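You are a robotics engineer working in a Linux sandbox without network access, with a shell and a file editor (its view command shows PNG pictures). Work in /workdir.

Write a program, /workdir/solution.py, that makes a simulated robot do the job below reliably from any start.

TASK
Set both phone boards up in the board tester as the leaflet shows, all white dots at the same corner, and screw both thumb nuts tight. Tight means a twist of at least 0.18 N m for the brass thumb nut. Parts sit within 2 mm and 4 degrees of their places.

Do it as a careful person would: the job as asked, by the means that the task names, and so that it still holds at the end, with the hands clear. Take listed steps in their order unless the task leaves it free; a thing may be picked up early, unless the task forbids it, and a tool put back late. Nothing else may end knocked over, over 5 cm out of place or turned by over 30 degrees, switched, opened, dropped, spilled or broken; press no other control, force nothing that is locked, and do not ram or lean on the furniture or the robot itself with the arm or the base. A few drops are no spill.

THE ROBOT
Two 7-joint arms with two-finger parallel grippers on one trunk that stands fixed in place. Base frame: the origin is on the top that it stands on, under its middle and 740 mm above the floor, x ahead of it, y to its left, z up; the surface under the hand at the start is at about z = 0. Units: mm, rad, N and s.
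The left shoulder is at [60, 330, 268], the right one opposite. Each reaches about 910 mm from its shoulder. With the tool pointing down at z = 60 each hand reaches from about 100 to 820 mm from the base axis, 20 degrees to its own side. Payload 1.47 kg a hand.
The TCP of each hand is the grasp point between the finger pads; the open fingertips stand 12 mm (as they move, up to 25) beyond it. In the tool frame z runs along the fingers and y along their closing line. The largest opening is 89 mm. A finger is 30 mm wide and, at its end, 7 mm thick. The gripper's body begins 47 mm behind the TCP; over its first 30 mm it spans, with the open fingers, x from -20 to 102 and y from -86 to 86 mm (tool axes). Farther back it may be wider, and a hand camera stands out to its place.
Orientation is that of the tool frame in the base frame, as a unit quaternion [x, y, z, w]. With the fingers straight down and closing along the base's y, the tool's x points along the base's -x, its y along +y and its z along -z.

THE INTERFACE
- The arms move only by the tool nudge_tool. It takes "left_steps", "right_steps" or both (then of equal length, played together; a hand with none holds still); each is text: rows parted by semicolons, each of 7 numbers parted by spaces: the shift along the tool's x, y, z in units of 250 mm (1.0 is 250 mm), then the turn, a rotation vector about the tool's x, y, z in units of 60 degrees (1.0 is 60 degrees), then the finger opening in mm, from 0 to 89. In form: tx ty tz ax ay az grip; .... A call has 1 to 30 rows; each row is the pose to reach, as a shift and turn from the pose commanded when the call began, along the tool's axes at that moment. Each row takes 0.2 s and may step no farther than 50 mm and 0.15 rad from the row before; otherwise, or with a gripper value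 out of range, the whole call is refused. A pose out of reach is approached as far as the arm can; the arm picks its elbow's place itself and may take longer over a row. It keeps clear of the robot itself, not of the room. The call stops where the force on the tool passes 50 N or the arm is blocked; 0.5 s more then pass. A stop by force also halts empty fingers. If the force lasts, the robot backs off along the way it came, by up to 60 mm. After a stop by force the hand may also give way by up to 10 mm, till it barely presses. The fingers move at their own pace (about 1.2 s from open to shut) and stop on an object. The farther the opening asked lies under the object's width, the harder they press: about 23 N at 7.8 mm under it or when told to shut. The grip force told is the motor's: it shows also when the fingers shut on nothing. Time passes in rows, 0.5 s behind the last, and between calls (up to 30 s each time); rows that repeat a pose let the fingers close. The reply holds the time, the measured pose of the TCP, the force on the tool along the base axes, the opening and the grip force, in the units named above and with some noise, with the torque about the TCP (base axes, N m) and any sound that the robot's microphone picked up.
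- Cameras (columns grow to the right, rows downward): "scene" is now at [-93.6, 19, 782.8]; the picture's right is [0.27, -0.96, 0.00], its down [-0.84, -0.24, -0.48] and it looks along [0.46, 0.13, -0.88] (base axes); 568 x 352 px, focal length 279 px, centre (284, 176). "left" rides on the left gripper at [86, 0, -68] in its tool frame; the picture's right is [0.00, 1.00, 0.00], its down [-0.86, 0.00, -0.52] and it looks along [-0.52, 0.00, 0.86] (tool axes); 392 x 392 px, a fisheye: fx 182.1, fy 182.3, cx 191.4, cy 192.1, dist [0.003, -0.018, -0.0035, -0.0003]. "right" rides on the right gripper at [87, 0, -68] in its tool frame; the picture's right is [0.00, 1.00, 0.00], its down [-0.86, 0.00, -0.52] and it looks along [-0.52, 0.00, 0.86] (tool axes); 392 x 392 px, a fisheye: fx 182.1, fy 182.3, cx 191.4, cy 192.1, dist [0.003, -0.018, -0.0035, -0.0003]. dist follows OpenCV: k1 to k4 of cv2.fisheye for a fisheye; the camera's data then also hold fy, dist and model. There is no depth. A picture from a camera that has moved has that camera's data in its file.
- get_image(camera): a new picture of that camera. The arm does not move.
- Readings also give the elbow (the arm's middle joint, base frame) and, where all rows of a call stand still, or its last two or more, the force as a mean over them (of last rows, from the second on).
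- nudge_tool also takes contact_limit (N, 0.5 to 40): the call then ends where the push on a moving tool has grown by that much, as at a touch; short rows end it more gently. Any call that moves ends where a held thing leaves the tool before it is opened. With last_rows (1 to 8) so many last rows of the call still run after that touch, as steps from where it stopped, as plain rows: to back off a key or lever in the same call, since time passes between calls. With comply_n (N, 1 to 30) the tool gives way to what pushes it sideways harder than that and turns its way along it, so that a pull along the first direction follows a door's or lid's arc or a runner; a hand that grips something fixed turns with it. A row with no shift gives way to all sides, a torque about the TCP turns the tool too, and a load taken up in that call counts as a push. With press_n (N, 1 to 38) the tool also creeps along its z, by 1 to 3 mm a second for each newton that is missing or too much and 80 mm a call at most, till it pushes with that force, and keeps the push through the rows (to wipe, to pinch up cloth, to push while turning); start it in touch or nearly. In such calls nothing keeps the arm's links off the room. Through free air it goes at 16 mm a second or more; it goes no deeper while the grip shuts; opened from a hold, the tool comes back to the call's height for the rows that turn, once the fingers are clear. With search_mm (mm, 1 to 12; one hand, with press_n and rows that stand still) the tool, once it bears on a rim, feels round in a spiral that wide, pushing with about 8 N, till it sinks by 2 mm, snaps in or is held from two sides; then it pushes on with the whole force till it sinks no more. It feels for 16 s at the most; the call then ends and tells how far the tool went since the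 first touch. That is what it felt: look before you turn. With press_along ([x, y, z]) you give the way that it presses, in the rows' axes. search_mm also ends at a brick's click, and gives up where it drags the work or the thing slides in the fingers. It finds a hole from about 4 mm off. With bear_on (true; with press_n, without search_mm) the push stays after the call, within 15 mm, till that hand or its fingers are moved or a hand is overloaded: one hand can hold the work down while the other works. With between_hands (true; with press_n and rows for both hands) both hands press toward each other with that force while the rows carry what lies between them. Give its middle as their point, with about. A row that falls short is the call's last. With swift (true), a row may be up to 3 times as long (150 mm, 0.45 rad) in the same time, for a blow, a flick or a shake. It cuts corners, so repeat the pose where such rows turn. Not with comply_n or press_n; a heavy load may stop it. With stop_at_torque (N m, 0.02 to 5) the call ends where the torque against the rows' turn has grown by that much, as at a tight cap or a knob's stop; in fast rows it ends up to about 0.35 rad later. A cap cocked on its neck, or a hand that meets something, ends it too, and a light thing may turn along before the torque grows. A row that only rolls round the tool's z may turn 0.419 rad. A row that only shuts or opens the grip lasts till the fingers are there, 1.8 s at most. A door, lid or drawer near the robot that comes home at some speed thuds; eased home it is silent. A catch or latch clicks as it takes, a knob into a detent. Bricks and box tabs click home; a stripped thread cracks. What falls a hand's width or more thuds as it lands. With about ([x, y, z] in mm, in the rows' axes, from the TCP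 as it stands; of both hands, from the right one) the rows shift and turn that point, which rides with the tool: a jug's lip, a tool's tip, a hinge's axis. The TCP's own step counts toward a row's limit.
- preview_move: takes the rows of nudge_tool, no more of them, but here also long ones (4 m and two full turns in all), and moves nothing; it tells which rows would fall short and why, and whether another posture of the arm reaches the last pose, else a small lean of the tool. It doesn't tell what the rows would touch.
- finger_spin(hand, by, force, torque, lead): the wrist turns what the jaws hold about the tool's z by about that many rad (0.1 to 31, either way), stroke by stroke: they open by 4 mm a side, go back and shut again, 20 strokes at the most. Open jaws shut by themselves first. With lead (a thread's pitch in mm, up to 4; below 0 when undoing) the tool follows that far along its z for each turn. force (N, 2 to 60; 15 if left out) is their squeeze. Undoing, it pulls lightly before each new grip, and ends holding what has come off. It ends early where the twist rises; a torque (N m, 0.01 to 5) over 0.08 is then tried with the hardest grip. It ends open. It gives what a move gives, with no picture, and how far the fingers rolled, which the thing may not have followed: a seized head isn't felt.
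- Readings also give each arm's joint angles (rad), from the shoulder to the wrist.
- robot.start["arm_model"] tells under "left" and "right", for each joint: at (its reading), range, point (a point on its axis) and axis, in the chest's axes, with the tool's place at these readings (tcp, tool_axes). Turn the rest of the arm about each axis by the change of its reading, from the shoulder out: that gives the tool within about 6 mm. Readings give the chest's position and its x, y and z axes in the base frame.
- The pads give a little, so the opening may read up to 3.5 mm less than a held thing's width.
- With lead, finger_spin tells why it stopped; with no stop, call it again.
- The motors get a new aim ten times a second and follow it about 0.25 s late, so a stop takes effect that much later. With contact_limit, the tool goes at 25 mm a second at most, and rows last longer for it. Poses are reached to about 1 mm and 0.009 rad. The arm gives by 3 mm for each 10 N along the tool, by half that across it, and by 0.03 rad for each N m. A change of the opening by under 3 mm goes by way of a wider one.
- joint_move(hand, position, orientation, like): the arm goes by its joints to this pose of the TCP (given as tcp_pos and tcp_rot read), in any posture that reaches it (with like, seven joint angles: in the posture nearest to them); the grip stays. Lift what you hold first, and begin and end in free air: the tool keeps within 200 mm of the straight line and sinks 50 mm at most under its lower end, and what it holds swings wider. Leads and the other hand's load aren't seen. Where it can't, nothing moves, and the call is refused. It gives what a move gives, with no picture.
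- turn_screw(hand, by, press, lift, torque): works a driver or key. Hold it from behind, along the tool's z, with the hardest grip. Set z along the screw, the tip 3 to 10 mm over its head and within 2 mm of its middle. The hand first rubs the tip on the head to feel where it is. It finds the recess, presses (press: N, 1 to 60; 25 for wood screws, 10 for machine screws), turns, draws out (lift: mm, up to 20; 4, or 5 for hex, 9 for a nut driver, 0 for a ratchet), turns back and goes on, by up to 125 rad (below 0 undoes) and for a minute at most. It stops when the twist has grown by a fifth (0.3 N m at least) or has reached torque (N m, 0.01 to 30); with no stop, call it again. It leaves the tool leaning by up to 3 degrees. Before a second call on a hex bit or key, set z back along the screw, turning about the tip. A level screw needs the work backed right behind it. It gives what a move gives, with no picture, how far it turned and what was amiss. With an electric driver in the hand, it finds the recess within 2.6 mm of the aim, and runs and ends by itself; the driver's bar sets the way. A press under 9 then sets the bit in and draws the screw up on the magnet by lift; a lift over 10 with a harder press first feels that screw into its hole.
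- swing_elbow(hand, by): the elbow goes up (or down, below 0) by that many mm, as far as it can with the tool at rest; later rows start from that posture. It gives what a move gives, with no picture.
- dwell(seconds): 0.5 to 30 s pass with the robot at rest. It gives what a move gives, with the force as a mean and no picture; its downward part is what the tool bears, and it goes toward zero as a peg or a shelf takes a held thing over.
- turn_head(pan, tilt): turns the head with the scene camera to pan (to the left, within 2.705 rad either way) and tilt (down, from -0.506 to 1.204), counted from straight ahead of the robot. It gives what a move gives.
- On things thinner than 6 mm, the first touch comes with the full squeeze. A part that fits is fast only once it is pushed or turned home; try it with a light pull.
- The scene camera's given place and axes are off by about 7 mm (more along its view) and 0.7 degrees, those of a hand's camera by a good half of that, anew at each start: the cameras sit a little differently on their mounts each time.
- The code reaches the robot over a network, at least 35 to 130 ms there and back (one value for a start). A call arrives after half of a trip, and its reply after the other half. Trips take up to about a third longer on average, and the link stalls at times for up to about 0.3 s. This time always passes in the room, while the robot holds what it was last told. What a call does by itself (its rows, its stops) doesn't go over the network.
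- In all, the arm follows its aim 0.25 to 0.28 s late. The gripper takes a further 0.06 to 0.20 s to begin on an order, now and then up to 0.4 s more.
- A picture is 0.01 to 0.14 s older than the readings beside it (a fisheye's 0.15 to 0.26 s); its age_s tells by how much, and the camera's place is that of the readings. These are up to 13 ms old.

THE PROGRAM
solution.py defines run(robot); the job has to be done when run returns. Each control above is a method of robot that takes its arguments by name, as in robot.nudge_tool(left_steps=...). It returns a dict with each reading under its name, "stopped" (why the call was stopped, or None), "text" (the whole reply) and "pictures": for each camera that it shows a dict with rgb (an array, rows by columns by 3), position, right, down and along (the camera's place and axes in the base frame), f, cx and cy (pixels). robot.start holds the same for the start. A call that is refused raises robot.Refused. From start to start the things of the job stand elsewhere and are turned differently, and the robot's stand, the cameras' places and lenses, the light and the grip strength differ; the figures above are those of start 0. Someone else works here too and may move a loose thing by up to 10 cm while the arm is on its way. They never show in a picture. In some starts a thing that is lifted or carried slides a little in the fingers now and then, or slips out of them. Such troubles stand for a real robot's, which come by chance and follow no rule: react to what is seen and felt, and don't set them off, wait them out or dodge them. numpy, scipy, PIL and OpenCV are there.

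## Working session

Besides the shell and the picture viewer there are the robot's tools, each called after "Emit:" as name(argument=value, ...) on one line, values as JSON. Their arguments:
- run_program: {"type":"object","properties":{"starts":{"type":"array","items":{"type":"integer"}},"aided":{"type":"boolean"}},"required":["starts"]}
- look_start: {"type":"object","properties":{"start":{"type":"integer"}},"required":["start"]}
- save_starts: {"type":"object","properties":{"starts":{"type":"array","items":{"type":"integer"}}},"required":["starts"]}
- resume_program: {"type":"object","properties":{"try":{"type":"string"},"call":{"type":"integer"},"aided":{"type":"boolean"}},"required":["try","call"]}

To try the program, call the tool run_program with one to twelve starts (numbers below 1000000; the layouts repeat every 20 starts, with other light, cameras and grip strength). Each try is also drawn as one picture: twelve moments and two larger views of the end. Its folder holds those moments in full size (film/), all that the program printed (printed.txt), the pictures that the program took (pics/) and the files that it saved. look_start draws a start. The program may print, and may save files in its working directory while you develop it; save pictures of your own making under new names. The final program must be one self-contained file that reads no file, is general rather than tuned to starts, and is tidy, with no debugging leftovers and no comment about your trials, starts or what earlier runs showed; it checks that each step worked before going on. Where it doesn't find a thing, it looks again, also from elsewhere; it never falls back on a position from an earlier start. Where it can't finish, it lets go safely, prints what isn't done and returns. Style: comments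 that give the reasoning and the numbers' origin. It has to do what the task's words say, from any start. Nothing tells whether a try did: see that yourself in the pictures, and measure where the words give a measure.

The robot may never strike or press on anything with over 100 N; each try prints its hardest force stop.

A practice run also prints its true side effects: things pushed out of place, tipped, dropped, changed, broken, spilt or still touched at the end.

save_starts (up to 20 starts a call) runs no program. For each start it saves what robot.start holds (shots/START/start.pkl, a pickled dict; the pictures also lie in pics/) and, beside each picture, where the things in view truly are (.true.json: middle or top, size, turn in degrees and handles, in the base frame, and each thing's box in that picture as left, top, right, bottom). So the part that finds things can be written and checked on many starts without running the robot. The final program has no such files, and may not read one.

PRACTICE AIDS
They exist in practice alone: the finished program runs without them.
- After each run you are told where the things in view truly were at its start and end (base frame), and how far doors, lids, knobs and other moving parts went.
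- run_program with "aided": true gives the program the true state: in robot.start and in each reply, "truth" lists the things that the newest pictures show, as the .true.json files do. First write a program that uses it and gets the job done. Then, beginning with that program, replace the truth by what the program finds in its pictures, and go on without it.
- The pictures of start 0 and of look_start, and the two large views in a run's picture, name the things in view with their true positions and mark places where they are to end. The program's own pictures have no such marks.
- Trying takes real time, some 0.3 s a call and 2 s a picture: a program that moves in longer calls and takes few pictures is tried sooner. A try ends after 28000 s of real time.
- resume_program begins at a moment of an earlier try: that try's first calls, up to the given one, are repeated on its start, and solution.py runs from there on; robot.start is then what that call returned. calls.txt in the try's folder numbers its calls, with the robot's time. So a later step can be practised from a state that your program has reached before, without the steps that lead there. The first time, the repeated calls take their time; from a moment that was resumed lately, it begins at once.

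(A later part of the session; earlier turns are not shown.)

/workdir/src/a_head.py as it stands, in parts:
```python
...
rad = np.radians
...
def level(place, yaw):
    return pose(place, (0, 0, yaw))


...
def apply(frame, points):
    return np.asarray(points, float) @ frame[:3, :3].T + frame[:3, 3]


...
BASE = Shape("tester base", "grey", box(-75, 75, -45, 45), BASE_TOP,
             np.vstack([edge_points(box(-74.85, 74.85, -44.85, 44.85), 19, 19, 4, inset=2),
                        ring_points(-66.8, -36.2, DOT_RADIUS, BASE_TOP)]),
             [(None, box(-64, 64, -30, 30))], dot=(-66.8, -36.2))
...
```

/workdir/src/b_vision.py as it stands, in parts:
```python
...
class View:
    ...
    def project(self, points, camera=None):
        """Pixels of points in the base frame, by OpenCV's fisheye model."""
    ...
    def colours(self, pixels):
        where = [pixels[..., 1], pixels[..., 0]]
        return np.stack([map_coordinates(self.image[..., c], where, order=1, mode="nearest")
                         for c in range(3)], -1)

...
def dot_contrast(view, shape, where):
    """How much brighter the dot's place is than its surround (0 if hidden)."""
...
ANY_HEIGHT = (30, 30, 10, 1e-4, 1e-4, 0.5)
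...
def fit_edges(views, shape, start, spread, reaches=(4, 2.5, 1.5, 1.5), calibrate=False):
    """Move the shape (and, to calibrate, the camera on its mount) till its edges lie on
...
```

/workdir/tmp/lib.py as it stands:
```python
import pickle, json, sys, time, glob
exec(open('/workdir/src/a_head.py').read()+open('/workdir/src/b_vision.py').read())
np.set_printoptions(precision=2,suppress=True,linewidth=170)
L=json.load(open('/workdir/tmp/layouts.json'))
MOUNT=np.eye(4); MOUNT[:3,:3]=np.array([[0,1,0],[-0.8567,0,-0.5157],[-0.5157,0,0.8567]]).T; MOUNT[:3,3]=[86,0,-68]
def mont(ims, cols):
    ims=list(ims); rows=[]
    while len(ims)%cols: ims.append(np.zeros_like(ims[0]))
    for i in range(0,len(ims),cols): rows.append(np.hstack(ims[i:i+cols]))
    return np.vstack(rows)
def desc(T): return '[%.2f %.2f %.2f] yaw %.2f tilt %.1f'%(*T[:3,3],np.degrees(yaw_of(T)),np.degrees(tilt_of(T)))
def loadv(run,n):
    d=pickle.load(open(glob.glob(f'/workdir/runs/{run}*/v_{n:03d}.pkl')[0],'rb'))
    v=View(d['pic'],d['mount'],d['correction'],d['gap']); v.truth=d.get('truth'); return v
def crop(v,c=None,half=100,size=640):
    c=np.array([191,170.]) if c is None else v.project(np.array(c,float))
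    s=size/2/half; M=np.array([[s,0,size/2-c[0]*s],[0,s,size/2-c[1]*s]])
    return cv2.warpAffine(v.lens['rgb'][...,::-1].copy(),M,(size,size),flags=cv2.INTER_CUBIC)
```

Emit:
run_program(starts=[2,7], aided=true)

```text
start 2: the program ran to its end; ended at 1051 s after 561 calls; force stops 0; side effects: none; picture: runs/015_start2/film.png
truly, at the start (base frame, mm): tester base middle [133.0, 95.0, 29.0], turned 92.0 degrees; locating plate middle [325.0, 362.0, 22.0], turned -73.0 degrees; signal board middle [348.0, 65.0, 19.0], turned -89.0 degrees; pin plate middle [406.0, 387.0, 22.0], turned -73.0 degrees; logic board middle [276.0, 63.0, 19.0], turned -89.0 degrees; pressure plate middle [244.0, 336.0, 21.0], turned -73.0 degrees; brass thumb nut middle [388.0, -199.0, 8.0], turned 35.0 degrees; brass thumb nut middle [463.0, -48.0, 8.0], turned -25.0 degrees; board tester leaflet middle [609.0, 150.0, 133.0], turned -90.0 degrees; plate rest middle [325.0, 362.0, 9.0], turned -73.0 degrees; board rest middle [312.0, 36.0, 9.0], turned -89.0 degrees
truly, at the end (base frame, mm): tester base middle [132.0, 95.0, 29.0], turned 91.0 degrees; locating plate middle [132.0, 95.0, 25.0], turned 91.0 degrees; pin plate middle [132.0, 95.0, 34.0], turned 91.0 degrees; logic board middle [132.0, 95.0, 37.0], turned 91.0 degrees; pressure plate middle [133.0, 95.0, 42.0], turned 91.0 degrees; brass thumb nut middle [133.0, 47.0, 54.0], turned 26.0 degrees; brass thumb nut middle [132.0, 143.0, 54.0], turned 138.0 degrees; board rest middle [312.0, 36.0, 9.0], turned -89.0 degrees; insulating tape middle [610.0, -350.0, 10.0], turned -90.0 degrees
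55.1 104.9] yaw -6.9 lean [-0.  -0.2] j7 63 elbow z 537
 969.9    fit_edges tester base [131.93 95.16 0.70] yaw 90.80 tilt 0.0 q 0.90 n 111 TRUE [132.0, 95.0] yaw 91.0 tilt 0 z [0.0, 58.0] 
 969.9    fit_edges thumb nut [132.61 46.98 46.58] yaw 90.80 tilt 0.0 q 1.00 n 52 TRUE [133.0, 47.0] yaw 26.0 tilt 0 z [46.0, 61.0] 
 969.9    fit_edges thumb nut [132.61 46.98 46.59] yaw 90.80 tilt 0.0 q 1.00 n 52 TRUE [133.0, 47.0] yaw 26.0 tilt 0 z [46.0, 61.0] 
 969.9    fit_edges thumb nut [132.61 46.98 46.60] yaw 90.80 tilt 0.0 q 1.00 n 52 TRUE [133.0, 47.0] yaw 26.0 tilt 0 z [46.0, 61.0] 
 969.9 << nut height -0.12 TRUE [133.0, 47.0] yaw 26.0 tilt 0 z [46.0, 61.0]
 969.9 >> reach_for_nut 
 971.8   grip 38.0 gap 38.5 force 0.0 F [-0.6, 0.3, -1.7] z 104.5
 977.6 #549   approach in 4 calls miss [-0.1   0.23  0.38] rot [0.01 0.11 0.05]
 977.6   settle in 0 calls miss [-0.1   0.23  0.38]
1041.2 #550 finger_spin {'hand': 'left', 'by': 31.0, 'torque': 0.3, 'lead': np.float64(1.0)} 
      t: 1041.2 | left_tcp_pos: [133.3, 47.2, 77.9] | left_tcp_rot: [0.944, 0.33, -0.001, -0.002] | left_wrist_force: [0.2, 0.0, -1.0] | left_mean force: [-0.16, -0.04, 0.03] | left_wrist_torque: [0.01, -0.02, 0.0] | left_finger_gap: 39.5 | left_finger_force: 0.2 | left_joint angles: [1.028, -0.33, 0.323, 2.85, 0.182, 0.618, 1.857] | left_elbow: [18.9, 361.3, 559.7] | fingers rolled: 9.582 | strokes: 8 | stopped: the twist at the wrist rose to the torque asked for
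1041.2 >> inspect_nut -48.0
1043.9   grip 89.0 gap 88.4 force 0.0 F [-1.3, 0.7, 0.2] z 99.5
1047.4 #558 look 46 left [60.6 53.6 104.9] yaw -6.7 lean [-0.   0.1] j7 74 elbow z 550
1047.4    fit_edges tester base [131.95 94.86 0.54] yaw 90.75 tilt 0.0 q 0.93 n 115 TRUE [132.0, 95.0] yaw 91.0 tilt 0 z [0.0, 58.0] 
1047.4    fit_edges thumb nut [132.60 46.78 46.99] yaw 90.75 tilt 0.0 q 0.96 n 50 TRUE [133.0, 47.0] yaw 26.0 tilt 0 z [46.0, 61.0] 
1047.4    fit_edges thumb nut [132.61 46.78 47.01] yaw 90.75 tilt 0.0 q 0.96 n 50 TRUE [133.0, 47.0] yaw 26.0 tilt 0 z [46.0, 61.0] 
1047.4    fit_edges thumb nut [132.61 46.78 47.01] yaw 90.75 tilt 0.0 q 0.96 n 50 TRUE [133.0, 47.0] yaw 26.0 tilt 0 z [46.0, 61.0] 
1047.4 << nut height 0.45 TRUE [133.0, 47.0] yaw 26.0 tilt 0 z [46.0, 61.0]
Both boards are set up in the tester and both thumb nuts are tight.
1047.4 >> recover
1048.5   grip 100.4 gap 88.4 force 0.1 F [0.1, 0.5, 0.0] z 104.7
1049.3   grip 89.0 gap 88.4 force 0.1 F [-0.1, 0.1, 0.4] z 104.7
1051.2 END real 1587 s, calls 561, looks 46

start 7: the program ran to its end; ended at 78 s after 137 calls; force stops 0; side effects: none; picture: runs/015_start7/film.png
truly, at the start (base frame, mm): tester base middle [416.0, 72.0, 29.0], turned -21.0 degrees; locating plate middle [258.0, 283.0, 22.0], turned -101.0 degrees; signal board middle [386.0, -67.0, 19.0], turned -76.0 degrees; pin plate middle [342.0, 267.0, 22.0], turned -101.0 degrees; logic board middle [317.0, -85.0, 19.0], turned -76.0 degrees; pressure plate middle [175.0, 299.0, 21.0], turned -101.0 degrees; brass thumb nut middle [326.0, -172.0, 17.0], turned 59.0 degrees; brass thumb nut middle [483.0, -89.0, 8.0], turned -33.0 degrees; board rest middle [358.0, -103.0, 9.0], turned -76.0 degrees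; board tester leaflet middle [640.0, 98.0, 133.0], turned -88.0 degrees; plate rest middle [258.0, 283.0, 9.0], turned -101.0 degrees; insulating tape middle [660.0, -400.0, 10.0], turned -90.0 degrees
truly, at the end (base frame, mm): tester base middle [416.0, 72.0, 29.0], turned -21.0 degrees; locating plate middle [258.0, 283.0, 22.0], turned -101.0 degrees; signal board middle [386.0, -67.0, 19.0], turned -76.0 degrees; pin plate middle [342.0, 267.0, 22.0], turned -101.0 degrees; logic board middle [317.0, -85.0, 19.0], turned -76.0 degrees; pressure plate middle [175.0, 299.0, 21.0], turned -101.0 degrees; brass thumb nut middle [326.0, -172.0, 17.0], turned 59.0 degrees; brass thumb nut middle [483.0, -89.0, 8.0], turned -33.0 degrees; board rest middle [358.0, -103.0, 9.0], turned -76.0 degrees; board tester leaflet middle [640.0, 98.0, 133.0], turned -88.0 degrees; plate rest middle [258.0, 283.0, 9.0], turned -101.0 degrees
r arm; short by 41.0 mm and 0.419 rad; no clear posture reaches the last pose from here; it does with the tool turned by [-0.035, 0.262, 0.0] rad about the ba
  71.8    preview: left hand would fall short: row 9, 10 (row 9: the arm would meet the other arm; short by 41.0 mm and 0.471 rad; no clear posture reaches the last pose from here; it does with the tool turned by [-0.14, 0.209, 0.07] rad about the b
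  71.8    preview: left hand would fall short: row 9, 10 (row 9: the arm would meet the other arm; short by 47.0 mm and 0.559 rad; no clear posture reaches the last pose from here; it does with the tool turned by [-0.471, 0.227, 0.087] rad about the
  71.8    preview: left hand would fall short: row 4, 5 (row 4: the arm would meet the robot's body; short by 100.0 mm and 0.367 rad; no clear posture reaches the last pose from here; it does with the tool turned by [-0.471, 0.227, 0.087] rad about 
  71.8    preview: left hand would fall short: row 9, 10 (row 9: the arm would meet the other arm; short by 24.0 mm and 0.297 rad; no clear posture reaches the last pose from here)
  71.8    preview: left hand would fall short: row 4, 5 (row 4: joint 7 at its end (1 is at the shoulder); short by 109.0 mm and 0.401 rad; no clear posture reaches the last pose from here)
  71.8    preview: left hand would fall short: row 10, 11 (row 10: the arm would meet the other arm; short by 46.0 mm and 0.559 rad; no clear posture reaches the last pose from here)
  71.8    preview: left hand would fall short: row 4, 5 (row 4: the arm would meet the other arm; short by 70.0 mm and 0.209 rad; no clear posture reaches the last pose from here)
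  71.8    preview: left hand would fall short: row 10, 11 (row 10: the arm would meet the other arm; short by 38.0 mm and 0.541 rad; no clear posture reaches the last pose from here)
  71.8    preview: left hand would fall short: row 4, 5 (row 4: joint 7 at its end (1 is at the shoulder); short by 87.0 mm and 0.262 rad; no clear posture reaches the last pose from here)
  71.8 SETBACK no hand can get there
Not finished, as the tester was not found. Not done: the locating plate is not in place; the signal board is not in place; the pin plate is not in place; the logic board is not in place; the pressure plate is not in place; thumb nuts not made sure of: 2.
  71.8 >> recover
  76.7   grip 100.9 gap 88.9 force 0.0 F [-0.2, 0.4, 0.0] z 201.0
  77.5   grip 89.0 gap 88.9 force 0.0 F [0.5, -0.9, -0.5] z 201.0
  78.3 END real 168 s, calls 137, looks 11
```

```bash
cd /workdir && cut -c1-200 runs/015_start7/printed.txt | head -70
```

```text
   0.0 >> calibrate
   0.0    spot tester base ['0.81 [412.  67.]', '0.24 [583. 544.]', '0.21 [ 574. -161.]', '0.17 [523. 139.]']
   0.0    spot tester base ['0.73 [412.  67.]', '0.25 [613. 403.]', '0.20 [523. 166.]', '0.20 [502. -53.]']
   0.0 >> park <<run_path>.Arm object at 0x7fc1b8c75e50>
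  15.4 #8 look 1 left [389.5 12.4 200.5] yaw 66.4 lean [-0.3  9.8] j7 120 elbow z 560
  15.4    spot tester base ['0.90 [412.  75.]', '0.22 [506. -17.]', '0.20 [504. 189.]']
  15.4    measure tester base [414.17 73.94 1.12] yaw 159.09 tilt 0.0 q 0.00 n 0 TRUE [416.0, 72.0] yaw -21.0 tilt 0 z [0.0, 58.0] 
  15.4 SETBACK the tester base is not where it was seen
  15.4 >> survey -0.8
  24.0 #14 look 2 left [263.9 -91.9 259.9] yaw -119.1 lean [ 0.2 20.1] j7 -72 elbow z 565
  27.5 #19 look 3 left [439.2 -37.0 258.9] yaw -98.9 lean [-0.2 20.1] j7 -72 elbow z 556
  32.0 #24 look 4 left [410.3 317.1 260.2] yaw -59.3 lean [-0.  20.4] j7 -59 elbow z 527
  35.7 #29 look 5 left [230.5 173.1 260.4] yaw -101.1 lean [-0.2 20.2] j7 -67 elbow z 453
  35.7    spot tester base ['0.78 [418.  67.]', '0.34 [ 118. -305.]', '0.12 [ 568. -155.]', '0.11 [424. -95.]']
  35.7    spot tester base ['0.81 [421.  70.]', '0.27 [ 145. -314.]', '0.18 [529. 175.]', '0.17 [517. -80.]']
  35.7    spot tester base ['0.82 [421.  70.]', '0.24 [583. 544.]', '0.17 [517. 232.]', '0.17 [517. -26.]']
  35.7    spot tester base ['0.81 [421.  67.]', '0.22 [511. -29.]', '0.17 [ 565. -152.]', '0.16 [532. 187.]']
  45.6 #35 look 6 left [398.2 16.0 200.9] yaw 67.3 lean [-0.3  9.8] j7 126 elbow z 556
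  45.6    spot tester base ['0.91 [413.  74.]', '0.24 [513. 160.]', '0.19 [511. -14.]']
  45.6    measure tester base [414.30 73.97 1.25] yaw 159.13 tilt 0.0 q 0.00 n 0 TRUE [416.0, 72.0] yaw -21.0 tilt 0 z [0.0, 58.0] 
  45.6 SETBACK the tester base is not where it was seen
  45.6    preview: left hand would fall short: row 4, 5, 6 (row 4: the arm would meet the other arm; short by 7.0 mm and 0.017 rad; no clear posture reaches the last pose from here)
  45.6    preview: left hand would fall short: row 4, 5, 6 (row 4: the arm would meet the other arm; short by 11.0 mm and 0.035 rad; no clear posture reaches the last pose from here)
  45.6    preview: left hand would fall short: row 4, 5 (row 4: the arm would meet the other arm; short by 125.0 mm and 0.244 rad; no clear posture reaches the last pose from here)
  45.6    preview: left hand would fall short: row 5, 6 (row 5: the arm would meet the other arm; short by 115.0 mm and 0.14 rad; no clear posture reaches the last pose from here)
  45.6    preview: left hand would fall short: row 4, 5, 6 (row 4: the arm would meet the other arm; short by 5.0 mm and 0.017 rad; no clear posture reaches the last pose from here)
  45.6    preview: left hand would fall short: row 4, 5 (row 4: the arm would meet the other arm; short by 128.0 mm and 0.332 rad; no clear posture reaches the last pose from here)
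  45.6    preview: left hand would fall short: row 4, 5, 6 (row 4: the arm would meet the other arm; short by 5.0 mm and 0.017 rad; no clear posture reaches the last pose from here)
  45.6    preview: left hand would fall short: row 4, 5 (row 4: the arm would meet the other arm; short by 119.0 mm and 0.175 rad; no clear posture reaches the last pose from here)
  45.6    preview: left hand would fall short: row 4, 5 (row 4: the arm would meet the other arm; short by 121.0 mm and 0.401 rad; no clear posture reaches the last pose from here)
  45.6    preview: left hand would fall short: row 5, 6 (row 5: the arm would meet the other arm; short by 102.0 mm and 0.052 rad; no clear posture reaches the last pose from here)
  45.6    preview: left hand would fall short: row 5, 6 (row 5: the arm would meet the other arm; short by 114.0 mm and 0.524 rad; no clear posture reaches the last pose from here)
  45.6    preview: left hand would fall short: row 4, 5 (row 4: the arm would meet the other arm; short by 112.0 mm and 0.454 rad; no clear posture reaches the last pose from here)
  45.6    preview: left hand would fall short: row 5, 6 (row 5: the arm would meet the other arm; short by 95.0 mm and 0.524 rad; no clear posture reaches the last pose from here)
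  45.6    preview: left hand would fall short: row 4, 5 (row 4: the arm would meet the other arm; short by 107.0 mm and 0.105 rad; no clear posture reaches the last pose from here)
  45.6    preview: left hand would fall short: row 5, 6 (row 5: the arm would meet the other arm; short by 112.0 mm and 0.524 rad; no clear posture reaches the last pose from here)
  45.6    preview: left hand would fall short: row 6, 7 (row 6: the arm would meet the other arm; short by 83.0 mm and 0.541 rad; no clear posture reaches the last pose from here)
  45.6    preview: left hand would fall short: row 5, 6 (row 5: the arm would meet the other arm; short by 101.0 mm and 0.559 rad; no clear posture reaches the last pose from here)
  45.6    preview: left hand would fall short: row 6, 7 (row 6: the arm would meet the other arm; short by 79.0 mm and 0.559 rad; no clear posture reaches the last pose from here)
  45.6    preview: left hand would fall short: row 5, 6, 7 (row 5: the arm would meet the other arm; short by 15.0 mm and 0.087 rad; no clear posture reaches the last pose from here)
  45.6    preview: left hand would fall short: row 7, 8 (row 7: the arm would meet the other arm; short by 41.0 mm and 0.332 rad; no clear posture reaches the last pose from here)
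  45.6    preview: left hand would fall short: row 5, 6, 7 (row 5: the arm would meet the other arm; short by 8.0 mm and 0.052 rad; no clear posture reaches the last pose from here)
  45.6    preview: left hand would fall short: row 7, 8 (row 7: the arm would meet the other arm; short by 44.0 mm and 0.384 rad; no clear posture reaches the last pose from here; it does with the too
  45.6    preview: left hand would fall short: row 7, 8 (row 7: the arm would meet the other arm; short by 52.0 mm and 0.401 rad; no clear posture reaches the last pose from here)
  45.6    preview: left hand would fall short: row 8, 9 (row 8: the arm would meet the other arm; short by 47.0 mm and 0.454 rad; no clear posture reaches the last pose from here; it does with the too
  45.6    preview: left hand would fall short: row 7, 8 (row 7: the arm would meet the other arm; short by 41.0 mm and 0.367 rad; no clear posture reaches the last pose from here; it does with the too
  45.6    preview: left hand would fall short: row 8, 9 (row 8: the arm would meet the other arm; short by 47.0 mm and 0.506 rad; no clear posture reaches the last pose from here; it does with the too
  45.6    preview: left hand would fall short: row 8, 9 (row 8: the arm would meet the other arm; short by 39.0 mm and 0.367 rad; no clear posture reaches the last pose from here; it does with the too
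  45.6    preview: left hand would fall short: row 9, 10 (row 9: the arm would meet the other arm; short by 46.0 mm and 0.524 rad; no clear posture reaches the last pose from here; it does with the to
  45.6    preview: left hand would fall short: row 8, 9 (row 8: the arm would meet the other arm; short by 34.0 mm and 0.349 rad; no clear posture reaches the last pose from here; it does with the too
  45.6    preview: left hand would fall short: row 9, 10 (row 9: the arm would meet the other arm; short by 33.0 mm and 0.384 rad; no clear posture reaches the last pose from here; it does with the to
  45.6    preview: left hand would fall short: row 9, 10 (row 9: the arm would meet the other arm; short by 29.0 mm and 0.349 rad; no clear posture reaches the last pose from here; it does with the to
  45.6    preview: left hand would fall short: row 9, 10 (row 9: the arm would meet the other arm; short by 16.0 mm and 0.209 rad; no clear posture reaches the last pose from here; it does with the to
  45.6    preview: left hand would fall short: row 10, 11 (row 10: the arm would meet the other arm; short by 33.0 mm and 0.401 rad; no clear posture reaches the last pose from here)
  45.6    preview: left hand would fall short: row 4, 5 (row 4: the arm would meet the robot's body; short by 64.0 mm and 0.192 rad; no clear posture reaches the last pose from here)
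  45.6    preview: left hand would fall short: row 10, 11 (row 10: the arm would meet the other arm; short by 34.0 mm and 0.489 rad; no clear posture reaches the last pose from here)
  45.6    preview: left hand would fall short: row 4, 5 (row 4: joint 7 at its end (1 is at the shoulder); short by 86.0 mm and 0.262 rad; no clear posture reaches the last pose from here)
  45.6 SETBACK no hand can get there
  45.6 >> survey 0.8
  54.0 #76 look 7 left [207.0 -129.5 260.5] yaw -15.8 lean [-0.3 19.9] j7 60 elbow z 554
  57.5 #81 look 8 left [393.8 -82.5 259.6] yaw 4.4 lean [-0.3 20.4] j7 78 elbow z 558
  62.0 #86 look 9 left [402.9 251.2 261.5] yaw 43.9 lean [ 0.  19.9] j7 57 elbow z 530
  66.0 #91 look 10 left [184.0 128.2 260.1] yaw 1.8 lean [-0.1 20.2] j7 44 elbow z 403
  66.0    spot tester base ['0.81 [421.  76.]', '0.31 [  73. -302.]', '0.28 [133. 370.]', '0.23 [511. -44.]']
  66.0    spot tester base ['0.83 [418.  76.]', '0.19 [127. 394.]', '0.16 [517. -77.]', '0.16 [520. 187.]']
  66.0    spot tester base ['0.62 [415.  73.]', '0.27 [ 613. -197.]', '0.21 [583. 544.]', '0.19 [511. -41.]']
  66.0    spot tester base ['0.80 [418.  73.]', '0.37 [ 115. -308.]', '0.23 [115. 337.]', '0.22 [529. 259.]']
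  71.8 #96 look 11 left [395.2 22.1 201.1] yaw 67.9 lean [-0.   9.8] j7 102 elbow z 542
  71.8    spot tester base ['0.91 [414.  74.]', '0.23 [510. 164.]', '0.21 [508. -18.]']
  71.8    measure tester base [414.16 73.86 1.20] yaw 158.97 tilt 0.0 q 0.00 n 0 TRUE [416.0, 72.0] yaw -21.0 tilt 0 z [0.0, 58.0] 
```

```bash
cd /workdir && cat > tmp/sum.sh <<'EOF'
#!/bin/sh
# short account of a run
for d in runs/$1*; do echo "== $d"; grep -E "SETBACK|OFF |<< nut|finger_spin|strokes:|END|Traceback|Error|Not finished|Both boards|>> (coax|survey|right_nut|set_down|calibrate)|TEXT" $d/printed.txt | sed -E 's/^ +t: .*(fingers rolled.*)/        \1/; s/\{.hand.: //; s/TRUE/T/' | cut -c1-${2:-170}; done
EOF
chmod +x tmp/sum.sh; tmp/sum.sh 015_start2
```

```text
== runs/015_start2
   0.0 >> calibrate
  88.0 OFF locating plate [-0.07 0.10 -0.00] yaw 0.15 tilt 0.0 q 0.93 dot 0.73 T [133.0, 95.0] yaw 92.0 tilt 0 z [20.0, 29.0]
 140.3 OFF signal board [-0.16 -0.12 0.00] yaw -0.22 tilt 0.0 q 1.00  T [133.0, 94.0] yaw 91.0 tilt 0 z [26.0, 29.0]
 197.7 OFF pin plate [-0.40 0.39 0.00] yaw -0.06 tilt 0.0 q 0.93 dot 0.71 T [132.0, 95.0] yaw 92.0 tilt 0 z [29.0, 38.0]
 253.5 OFF logic board [0.06 0.06 0.00] yaw 0.42 tilt 0.0 q 0.81  T [132.0, 94.0] yaw 92.0 tilt 0 z [35.0, 38.0]
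 298.8 #245 TEXT ['the left tool went since the first touch: [0.4, 1.0, -18.0]', 'stopped in row 2 (left hand): it sank and bears again, or is held from two sides; the co
 306.7 OFF pressure plate [-0.22 0.11 0.00] yaw 0.26 tilt 0.0 q 0.86 dot 0.78 T [133.0, 95.0] yaw 92.0 tilt 0 z [38.0, 46.0]
 334.2 SETBACK the fingers did not close on the thumb nut
 346.9 SETBACK no hand can get there
 355.3 SETBACK no hand can get there
 361.1 SETBACK no hand can get there
 361.1 >> survey -0.8
 424.3 #411 TEXT ['the left tool went since the first touch: [0.4, 0.1, -2.3]', 'stopped in row 2 (left hand): it sank and bears again, or is held from two sides; the com
 491.1 #412 finger_spin 'left', 'by': 31.0, 'torque': 0.3, 'lead': np.float64(1.0)} 
        fingers rolled: 20.42 | strokes: 7
 505.4 << nut height 3.51 T [133.0, 47.0] yaw 66.0 tilt 0 z [49.0, 64.0]
 599.1 #432 finger_spin 'left', 'by': 31.0, 'torque': 0.3, 'lead': np.float64(1.0)} 
        fingers rolled: 19.094 | strokes: 9 | stopped: the twist at the wrist rose to the torque asked for
 607.1 << nut height 0.12 T [133.0, 47.0] yaw 26.0 tilt 0 z [46.0, 61.0]
 664.9 #476 TEXT ['the left tool went since the first touch: [-0.8, 0.3, -4.9]', 'stopped in row 2 (left hand): it sank and bears again, or is held from two sides; the co
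 730.3 #477 finger_spin 'left', 'by': 31.0, 'torque': 0.3, 'lead': np.float64(1.0)} 
        fingers rolled: 20.42 | strokes: 7
 744.6 << nut height 3.87 T [131.0, 143.0] yaw 46.0 tilt 0 z [49.0, 64.0]
 804.6 #494 finger_spin 'left', 'by': 31.0, 'torque': 0.3, 'lead': np.float64(1.0)} 
        fingers rolled: 13.439 | strokes: 6 | stopped: it turns too hard, or the strokes slip, at about 0.23 N m
 817.9 << nut height 1.33 T [131.0, 143.0] yaw -53.0 tilt 0 z [47.0, 62.0]
 898.2 #512 finger_spin 'left', 'by': 31.0, 'torque': 0.3, 'lead': np.float64(1.0)} 
        fingers rolled: 8.901 | strokes: 9
 909.9 << nut height 1.18 T [132.0, 143.0] yaw 141.0 tilt 0 z [46.0, 61.0]
 957.1 #528 finger_spin 'left', 'by': 31.0, 'torque': 0.3, 'lead': np.float64(1.0)} 
        fingers rolled: 7.906 | strokes: 5 | stopped: the twist at the wrist rose to the torque asked for
 965.9 << nut height 1.19 T [132.0, 143.0] yaw 138.0 tilt 0 z [46.0, 61.0]
 969.9 << nut height -0.12 T [133.0, 47.0] yaw 26.0 tilt 0 z [46.0, 61.0]
1041.2 #550 finger_spin 'left', 'by': 31.0, 'torque': 0.3, 'lead': np.float64(1.0)} 
        fingers rolled: 9.582 | strokes: 8 | stopped: the twist at the wrist rose to the torque asked for
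1047.4 << nut height 0.45 T [133.0, 47.0] yaw 26.0 tilt 0 z [46.0, 61.0]
Both boards are set up in the tester and both thumb nuts are tight.
1051.2 END real 1587 s, calls 561, looks 46
```

```bash
cd /workdir && awk '$1>306 && $1<425' runs/015_start2/printed.txt | grep -v preview | cut -c1-210 | head -80; cat > tmp/t16.py <<'EOF'
from lib import *
ims=[]
for n in (1,6,11):
    v=loadv('015_start7',n)
    w=level((414.17,73.94,1.12),rad(159.09))
    print([dot_contrast(v,BASE,o) for o in (w,w@level((0,0,0),np.pi))])
    ims.append(crop(v,(414,74,20),75,420))
for n in (1,6,11):
    v=loadv('015_start7',n)
    ims.append(crop(v,apply(level((414.17,73.94,1.12),rad(159.09-180)),(*BASE.dot,20)),15,420))
cv2.imwrite('tmp/a.png',mont(ims,3))
EOF
python3 tmp/t16.py
```

```text
 306.7 #254 look 21 left [131.7 132.6 100.0] yaw -88.6 lean [-0.3 -0.2] j7 27 elbow z 347
 306.7    fit_edges tester base [132.17 94.82 0.43] yaw 91.45 tilt 0.0 q 0.90 n 112 TRUE [133.0, 95.0] yaw 92.0 tilt 0 z [0.0, 58.0] 
 306.7 OFF pressure plate [-0.22 0.11 0.00] yaw 0.26 tilt 0.0 q 0.86 dot 0.78 TRUE [133.0, 95.0] yaw 92.0 tilt 0 z [38.0, 46.0]
 306.7    fit_edges pressure plate [132.06 94.60 38.43] yaw 91.71 tilt 0.0 q 0.86 n 114 TRUE [133.0, 95.0] yaw 92.0 tilt 0 z [38.0, 46.0] 
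 306.7 << sits True
 306.7 >> fetch_nut
 306.7    spot thumb nut ['0.58 [454. -34.]', '0.46 [ 380. -176.]', '0.17 [422. 384.]', '0.17 [404. 438.]']
 306.7    spot thumb nut ['0.62 [458. -46.]', '0.56 [ 386. -194.]', '0.21 [396. 452.]', '0.19 [422. 394.]']
 311.7 #259 look 22 left [425.8 18.6 100.1] yaw -60.4 lean [-0.   0.2] j7 25 elbow z 381
 311.7    spot thumb nut ['0.73 [462. -48.]', '0.11 [330.  28.]', '0.10 [ 330. -172.]']
 314.8 #264 look 23 left [461.0 -49.4 90.7] yaw -60.3 lean [ 0.1 -0.2] j7 23 elbow z 366
 314.8    fit_nut [463.47 -48.71 17.08] yaw 0.37 tilt 170.3 axis [-0.09  0.14 -0.99] misfit 0.0163 TRUE [463.0, -48.0] yaw -25.0 tilt 0 z [0.0, 15.0]
 314.8    fit_edges thumb nut [463.07 -48.23 0.61] yaw -0.00 tilt 0.0 q 0.98 n 85 TRUE [463.0, -48.0] yaw -25.0 tilt 0 z [0.0, 15.0] 
 314.8    fit_edges thumb nut [462.98 -48.12 0.00] yaw 0.00 tilt 0.0 q 0.95 n 83 TRUE [463.0, -48.0] yaw -25.0 tilt 0 z [0.0, 15.0] 
 320.4 >> take thumb nut  
 321.8   grip 40.0 gap 40.4 force 0.1 F [0.4, -0.4, -0.7] z 89.6
 328.2 #272   approach in 4 calls miss [ 0.42  1.12 -0.12] rot [-0.11  0.11  0.23]
 331.2 #273   feel from [ 0.42  1.12 11.88] free miss [ 0.02 -0.58  0.78] rot [ 0.11 -0.46  0.23] z 32.6 F [-0.3, 0.2, -0.6] gap 40.4
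 332.9   settle in 2 calls miss [-0.18  0.42 -0.52]
 334.2   grip 18.0 gap 18.3 force 0.0 F [0.3, 0.3, 0.0] z 31.2
 334.2 SETBACK the fingers did not close on the thumb nut
 334.2 >> recover
 335.4   grip 30.3 gap 30.6 force 0.1 F [-0.6, -0.2, -0.1] z 32.2
 338.8   grip 89.0 gap 88.3 force 0.1 F [0.3, 0.0, -0.6] z 99.1
 338.8 >> fetch_nut
 344.0 #284 look 24 left [456.1 24.1 100.4] yaw -77.4 lean [ 0.2 -0.2] j7 4 elbow z 373
 344.0    spot thumb nut ['0.78 [ 444.98 -126.12]', '0.11 [334.98 -22.12]']
 346.9 #289 look 25 left [444.9 -49.8 100.2] yaw -84.2 lean [-0.1  0. ] j7 1 elbow z 365
 346.9    spot thumb nut ['0.74 [ 444.98 -126.12]', '0.51 [ 386.98 -198.12]', '0.12 [316.98  -2.12]']
 346.9 SETBACK no hand can get there
 346.9    spot thumb nut ['0.58 [454. -34.]', '0.46 [ 380. -176.]', '0.17 [422. 384.]', '0.17 [404. 438.]']
 346.9    spot thumb nut ['0.62 [458. -46.]', '0.56 [ 386. -194.]', '0.21 [396. 452.]', '0.19 [422. 394.]']
 352.4 #312 look 26 left [451.5 24.9 100.0] yaw -77.8 lean [0.1 0.1] j7 4 elbow z 373
 352.4    spot thumb nut ['0.77 [ 446. -126.]']
 355.3 #317 look 27 left [443.1 -53.4 100.0] yaw -83.9 lean [-0.2  0. ] j7 2 elbow z 366
 355.3    spot thumb nut ['0.73 [ 446. -126.]', '0.49 [ 388. -198.]']
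 355.3 SETBACK no hand can get there
 361.1 #340 look 28 left [385.6 -118.6 101.5] yaw -92.8 lean [ 0.  -0.5] j7 1 elbow z 363
 361.1    spot thumb nut ['0.77 [ 444. -126.]', '0.73 [ 386. -200.]', '0.12 [296. -70.]']
 361.1 SETBACK no hand can get there
 361.1 >> survey -0.8
 367.2 #362 look 29 left [264.8 -91.3 258.9] yaw -118.8 lean [ 0.2 19.9] j7 -14 elbow z 363
 370.9 #367 look 30 left [438.8 -35.5 259.3] yaw -99.0 lean [-0.1 20.2] j7 -17 elbow z 357
 375.6 #372 look 31 left [412.9 317.0 259.5] yaw -59.3 lean [-0.2 19.6] j7 -7 elbow z 279
 379.5 #377 look 32 left [229.6 175.5 261.0] yaw -100.9 lean [ 0.2 19.9] j7 -15 elbow z 272
 379.5    spot thumb nut ['0.61 [ 384. -200.]', '0.60 [ 440. -126.]', '0.11 [366.  82.]', '0.11 [366. -24.]']
 379.5    spot thumb nut ['0.63 [ 388. -198.]', '0.57 [ 444. -126.]']
 379.5    spot thumb nut ['0.39 [ 442. -114.]', '0.11 [150. 106.]', '0.11 [136. 138.]']
 379.5    spot thumb nut ['0.61 [ 440. -120.]', '0.52 [ 382. -192.]', '0.11 [366.  92.]', '0.11 [366. -14.]']
 385.6 #382 look 33 left [400.4 -129.9 100.0] yaw -110.1 lean [-0.1  0.3] j7 -67 elbow z 498
 385.6    spot thumb nut ['0.80 [ 444. -128.]', '0.71 [ 386. -200.]']
 388.5 #387 look 34 left [386.4 -200.6 89.5] yaw -110.0 lean [ 0.1 -0.4] j7 -61 elbow z 462
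 388.5    fit_nut [386.74 -200.17 16.95] yaw -0.58 tilt 168.0 axis [ 0.11  0.17 -0.98] misfit 0.0153 TRUE [388.0, -199.0] yaw 35.0 tilt 0 z [0.0, 15.0]
 388.5    fit_edges thumb nut [387.10 -199.83 0.91] yaw -0.00 tilt 0.0 q 0.95 n 78 TRUE [388.0, -199.0] yaw 35.0 tilt 0 z [0.0, 15.0] 
 388.5    fit_edges thumb nut [387.23 -199.55 0.00] yaw -0.00 tilt 0.0 q 0.96 n 79 TRUE [388.0, -199.0] yaw 35.0 tilt 0 z [0.0, 15.0] 
 390.8 >> take thumb nut  
 392.4   grip 40.0 gap 39.7 force 0.1 F [0.1, -0.4, 0.3] z 89.7
 397.9 #395   approach in 4 calls miss [ 0.17 -0.25 -0.72] rot [-0.06  0.1  -0.25]
 400.1 #396   feel from [ 0.17 -0.25 11.28] free miss [ 0.47 -0.25  0.58] rot [-0.06  0.1   0.26] z 32.4 F [0.4, 0.3, 0.3] gap 39.7
 400.1   settle in 0 calls miss [ 0.47 -0.25  0.58]
 401.5   grip 18.0 gap 25.8 force 20.1 F [0.4, 0.4, 0.8] z 32.8
 403.2 << fetch_nut True
 403.2 >> put_nut -48.0
 409.0 #404 look 35 left [61.4 53.7 102.1] yaw -6.5 lean [ 0.3 -0.3] j7 90 elbow z 552
 409.0    measure_held thumb nut [60.37 54.29 69.31] yaw -6.74 tilt 0.2 q 1.00 n 35 TRUE [62.0, 54.0] yaw 148.0 tilt 0 z [69.0, 85.0] 
 409.0 SLIDE thumb nut [-0.71 0.59 -0.02] yaw 0.00 tilt 0.0 q 1.00
 409.0    fit_edges tester base [132.32 95.07 0.18] yaw 91.52 tilt 0.0 q 0.90 n 112 TRUE [133.0, 95.0] yaw 92.0 tilt 0 z [0.0, 58.0] 
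 415.2 #409   approach in 4 calls miss [-0.37  0.07 -0.1 ] rot [ 0.   -0.04 -0.15]
 417.2 #410   feel from [ 0.   0.  13.9] TOUCH miss [0.6 0.2 6.1] rot [ 0.11 -0.01 -0.  ] z 85.1 F [-0.1, -0.2, -0.5] gap 25.8
 424.3 #411 TEXT ['the left tool went since the first touch: [0.4, 0.1, -2.3]', 'stopped in row 2 (left hand): it sank and bears again, or is held from two sides; the commanded pose is now the measured one']
[-0.0005004405975341797, 0.05780380964279175]
[0.0035902857780456543, 0.049068331718444824]
[0.001708388328552246, 0.06539875268936157]
```

View /workdir/tmp/a.png

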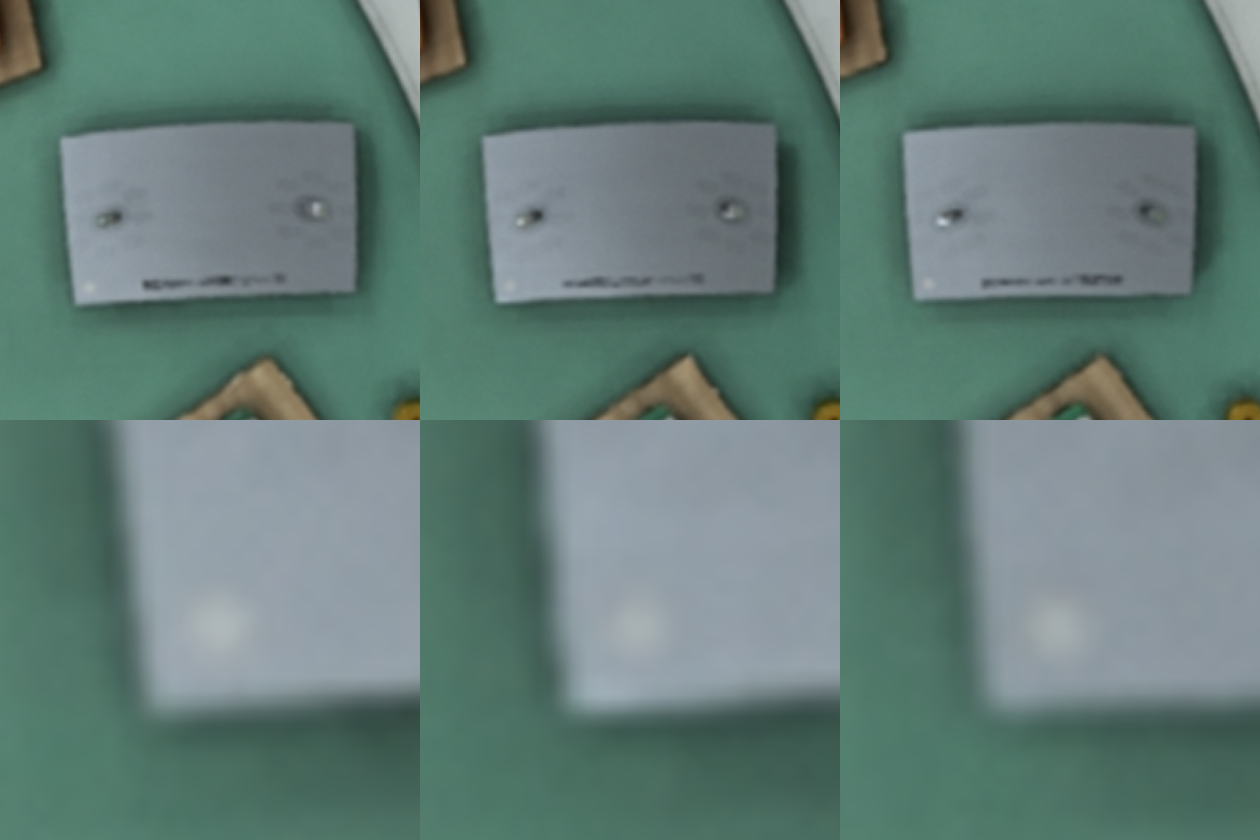

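```bash
cd /workdir && grep preview runs/015_start2/printed.txt | cut -c1-200 | sed -E 's/short by [0-9.]+ mm and [0-9.]+ rad//; s/row [0-9, ]+//g' | awk '{$2=""; print}' | sort | uniq -c | sort -k2 -n | cut -c1-190 | head -40; grep " look " runs/015_start2/printed.txt | cut -c1-120
```

```text
      1 253.5  left hand would fall short: (: joint 2, 4 at its end (1 is at the shoulder); ; another posture of the arm reaches the last pose)
      2 253.5  left hand would fall short: (: the arm would meet the robot's body; ; another posture of the arm reaches the last pose)
      3 346.9  left hand would fall short: (: joint 1, 7 at its end (1 is at the shoulder); ; another posture of the arm reaches the last pose)
     15 346.9  left hand would fall short: (: joint 1 at its end (1 is at the shoulder); ; another posture of the arm reaches the last pose)
      3 355.3  left hand would fall short: (: joint 1, 7 at its end (1 is at the shoulder); ; another posture of the arm reaches the last pose)
     15 355.3  left hand would fall short: (: joint 1 at its end (1 is at the shoulder); ; another posture of the arm reaches the last pose)
      2 361.1  left hand would fall short: (: joint 1 at its end (1 is at the shoulder); ; another posture of the arm reaches the last
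      3 361.1  left hand would fall short: (: joint 1 at its end (1 is at the shoulder); ; another posture of the arm reaches the last po
     12 361.1  left hand would fall short: (: joint 1 at its end (1 is at the shoulder); ; another posture of the arm reaches the last pose)
  14.6 #8 look 1 left [76.5 92.9 199.9] yaw 29.1 lean [-0.2  9.8] j7 68 elbow z 322
  18.1 #13 look 2 left [83.8 92.6 100.7] yaw 30.6 lean [ 0.3 10.1] j7 69 elbow z 298
  24.7 #18 look 3 left [125.3 116.4 98.9] yaw -72.6 lean [ 0. 10.] j7 26 elbow z 446
  30.2 #23 look 4 left [192.2 96.0 100.2] yaw -175.7 lean [ 0.  10.1] j7 -79 elbow z 416
  37.1 #31 look 5 left [313.5 392.5 100.8] yaw -72.1 lean [-0.1 -0.3] j7 -38 elbow z 392
  46.2 #40 look 6 left [335.9 323.7 99.8] yaw 106.9 lean [-0.2 -0. ] j7 132 elbow z 532
  68.9 #57 look 7 left [130.4 132.6 100.6] yaw -88.4 lean [-0.2  0.1] j7 12 elbow z 454
  88.0 #72 look 8 left [130.6 131.3 99.8] yaw -88.7 lean [ 0.3 -0.2] j7 12 elbow z 459
  99.9 #81 look 9 left [342.6 10.3 99.8] yaw 90.1 lean [ 0.4 -0. ] j7 134 elbow z 558
 124.1 #99 look 10 left [129.9 132.0 100.5] yaw -88.5 lean [ 0.4 -0.2] j7 16 elbow z 441
 140.3 #114 look 11 left [129.9 132.7 101.7] yaw -88.2 lean [-0.   0.1] j7 16 elbow z 440
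 146.7 #122 look 12 left [391.9 421.4 98.7] yaw -72.2 lean [-0.1 -0.2] j7 -35 elbow z 348
 155.8 #131 look 13 left [416.9 349.7 100.2] yaw 107.1 lean [ 0. -0.] j7 144 elbow z 481
 179.3 #149 look 14 left [130.6 133.5 101.2] yaw -88.1 lean [-0.3 -0.1] j7 23 elbow z 391
 197.7 #164 look 15 left [130.5 131.2 100.4] yaw -88.5 lean [ 0.2 -0. ] j7 23 elbow z 395
 214.0 #173 look 16 left [275.4 9.3 99.6] yaw 90.4 lean [0.3 0.2] j7 -161 elbow z 318
 238.6 #192 look 17 left [129.8 133.1 100.0] yaw -88.4 lean [ 0.3 -0.5] j7 21 elbow z 406
 253.5 #206 look 18 left [130.9 130.9 99.2] yaw -88.3 lean [ 0.3 -0.1] j7 21 elbow z 411
 264.1 #220 look 19 left [256.0 300.0 99.1] yaw 108.0 lean [-0.   0.2] j7 146 elbow z 442
 287.9 #238 look 20 left [130.8 131.4 100.3] yaw -88.5 lean [-0.   0.1] j7 28 elbow z 336
 306.7 #254 look 21 left [131.7 132.6 100.0] yaw -88.6 lean [-0.3 -0.2] j7 27 elbow z 347
 311.7 #259 look 22 left [425.8 18.6 100.1] yaw -60.4 lean [-0.   0.2] j7 25 elbow z 381
 314.8 #264 look 23 left [461.0 -49.4 90.7] yaw -60.3 lean [ 0.1 -0.2] j7 23 elbow z 366
 344.0 #284 look 24 left [456.1 24.1 100.4] yaw -77.4 lean [ 0.2 -0.2] j7 4 elbow z 373
 346.9 #289 look 25 left [444.9 -49.8 100.2] yaw -84.2 lean [-0.1  0. ] j7 1 elbow z 365
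 352.4 #312 look 26 left [451.5 24.9 100.0] yaw -77.8 lean [0.1 0.1] j7 4 elbow z 373
 355.3 #317 look 27 left [443.1 -53.4 100.0] yaw -83.9 lean [-0.2  0. ] j7 2 elbow z 366
 361.1 #340 look 28 left [385.6 -118.6 101.5] yaw -92.8 lean [ 0.  -0.5] j7 1 elbow z 363
 367.2 #362 look 29 left [264.8 -91.3 258.9] yaw -118.8 lean [ 0.2 19.9] j7 -14 elbow z 363
 370.9 #367 look 30 left [438.8 -35.5 259.3] yaw -99.0 lean [-0.1 20.2] j7 -17 elbow z 357
 375.6 #372 look 31 left [412.9 317.0 259.5] yaw -59.3 lean [-0.2 19.6] j7 -7 elbow z 279
 379.5 #377 look 32 left [229.6 175.5 261.0] yaw -100.9 lean [ 0.2 19.9] j7 -15 elbow z 272
 385.6 #382 look 33 left [400.4 -129.9 100.0] yaw -110.1 lean [-0.1  0.3] j7 -67 elbow z 498
 388.5 #387 look 34 left [386.4 -200.6 89.5] yaw -110.0 lean [ 0.1 -0.4] j7 -61 elbow z 462
 409.0 #404 look 35 left [61.4 53.7 102.1] yaw -6.5 lean [ 0.3 -0.3] j7 90 elbow z 552
 505.4 #422 look 36 left [61.4 54.1 104.7] yaw -6.8 lean [ 0.2 -0.1] j7 80 elbow z 551
 607.1 #440 look 37 left [59.9 53.8 101.9] yaw -7.2 lean [ 0.2 -0. ] j7 72 elbow z 548
 612.5 #445 look 38 left [382.3 -155.0 102.2] yaw 36.4 lean [0.1 0.1] j7 95 elbow z 499
 615.8 #450 look 39 left [447.4 -129.3 88.0] yaw 65.1 lean [ 0.4 -0.2] j7 114 elbow z 482
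 647.1 #469 look 40 left [58.6 140.4 101.6] yaw -0.7 lean [0.2 0.1] j7 69 elbow z 453
 744.6 #487 look 41 left [58.0 140.9 104.3] yaw -0.5 lean [ 0.  -0.5] j7 72 elbow z 456
 817.9 #503 look 42 left [57.5 141.0 104.6] yaw -0.8 lean [ 0.  -0.2] j7 68 elbow z 446
 909.9 #521 look 43 left [57.2 140.6 105.1] yaw -0.7 lean [-0.2 -0.1] j7 71 elbow z 454
 965.9 #536 look 44 left [57.7 140.3 103.6] yaw -0.4 lean [ 0.2 -0. ] j7 69 elbow z 447
 969.9 #543 look 45 left [60.8 55.1 104.9] yaw -6.9 lean [-0.  -0.2] j7 63 elbow z 537
1047.4 #558 look 46 left [60.6 53.6 104.9] yaw -6.7 lean [-0.   0.1] j7 74 elbow z 550
```

```bash
cd /workdir && cat > tmp/t17.py <<'EOF'
from lib import *
ims=[]
def rect(v,w):
    x,y=np.meshgrid(np.arange(-80,80,0.25),np.arange(50,-50,-0.25))
    return v.colours(v.project(apply(w,np.stack([x,y,0*x+20],-1)))).clip(0,255).astype(np.uint8)[...,::-1]
for run,n,w in (('015_start2',3,level((132.6,95,0),rad(91.6))),('015_start2',21,level((132.2,94.8,0),rad(91.45))),('015_start7',1,level((414.17,73.94,1.12),rad(159.09-180))),('015_start2',43,level((132,95,0),rad(91)))):
    v=loadv(run,n); f=fit_edges([v],BASE,w,ANY_HEIGHT); ims.append(rect(v,f.where))
cv2.imwrite('tmp/a.png',mont(ims,2))
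EOF
python3 tmp/t17.py
```

```text
(no output)
```

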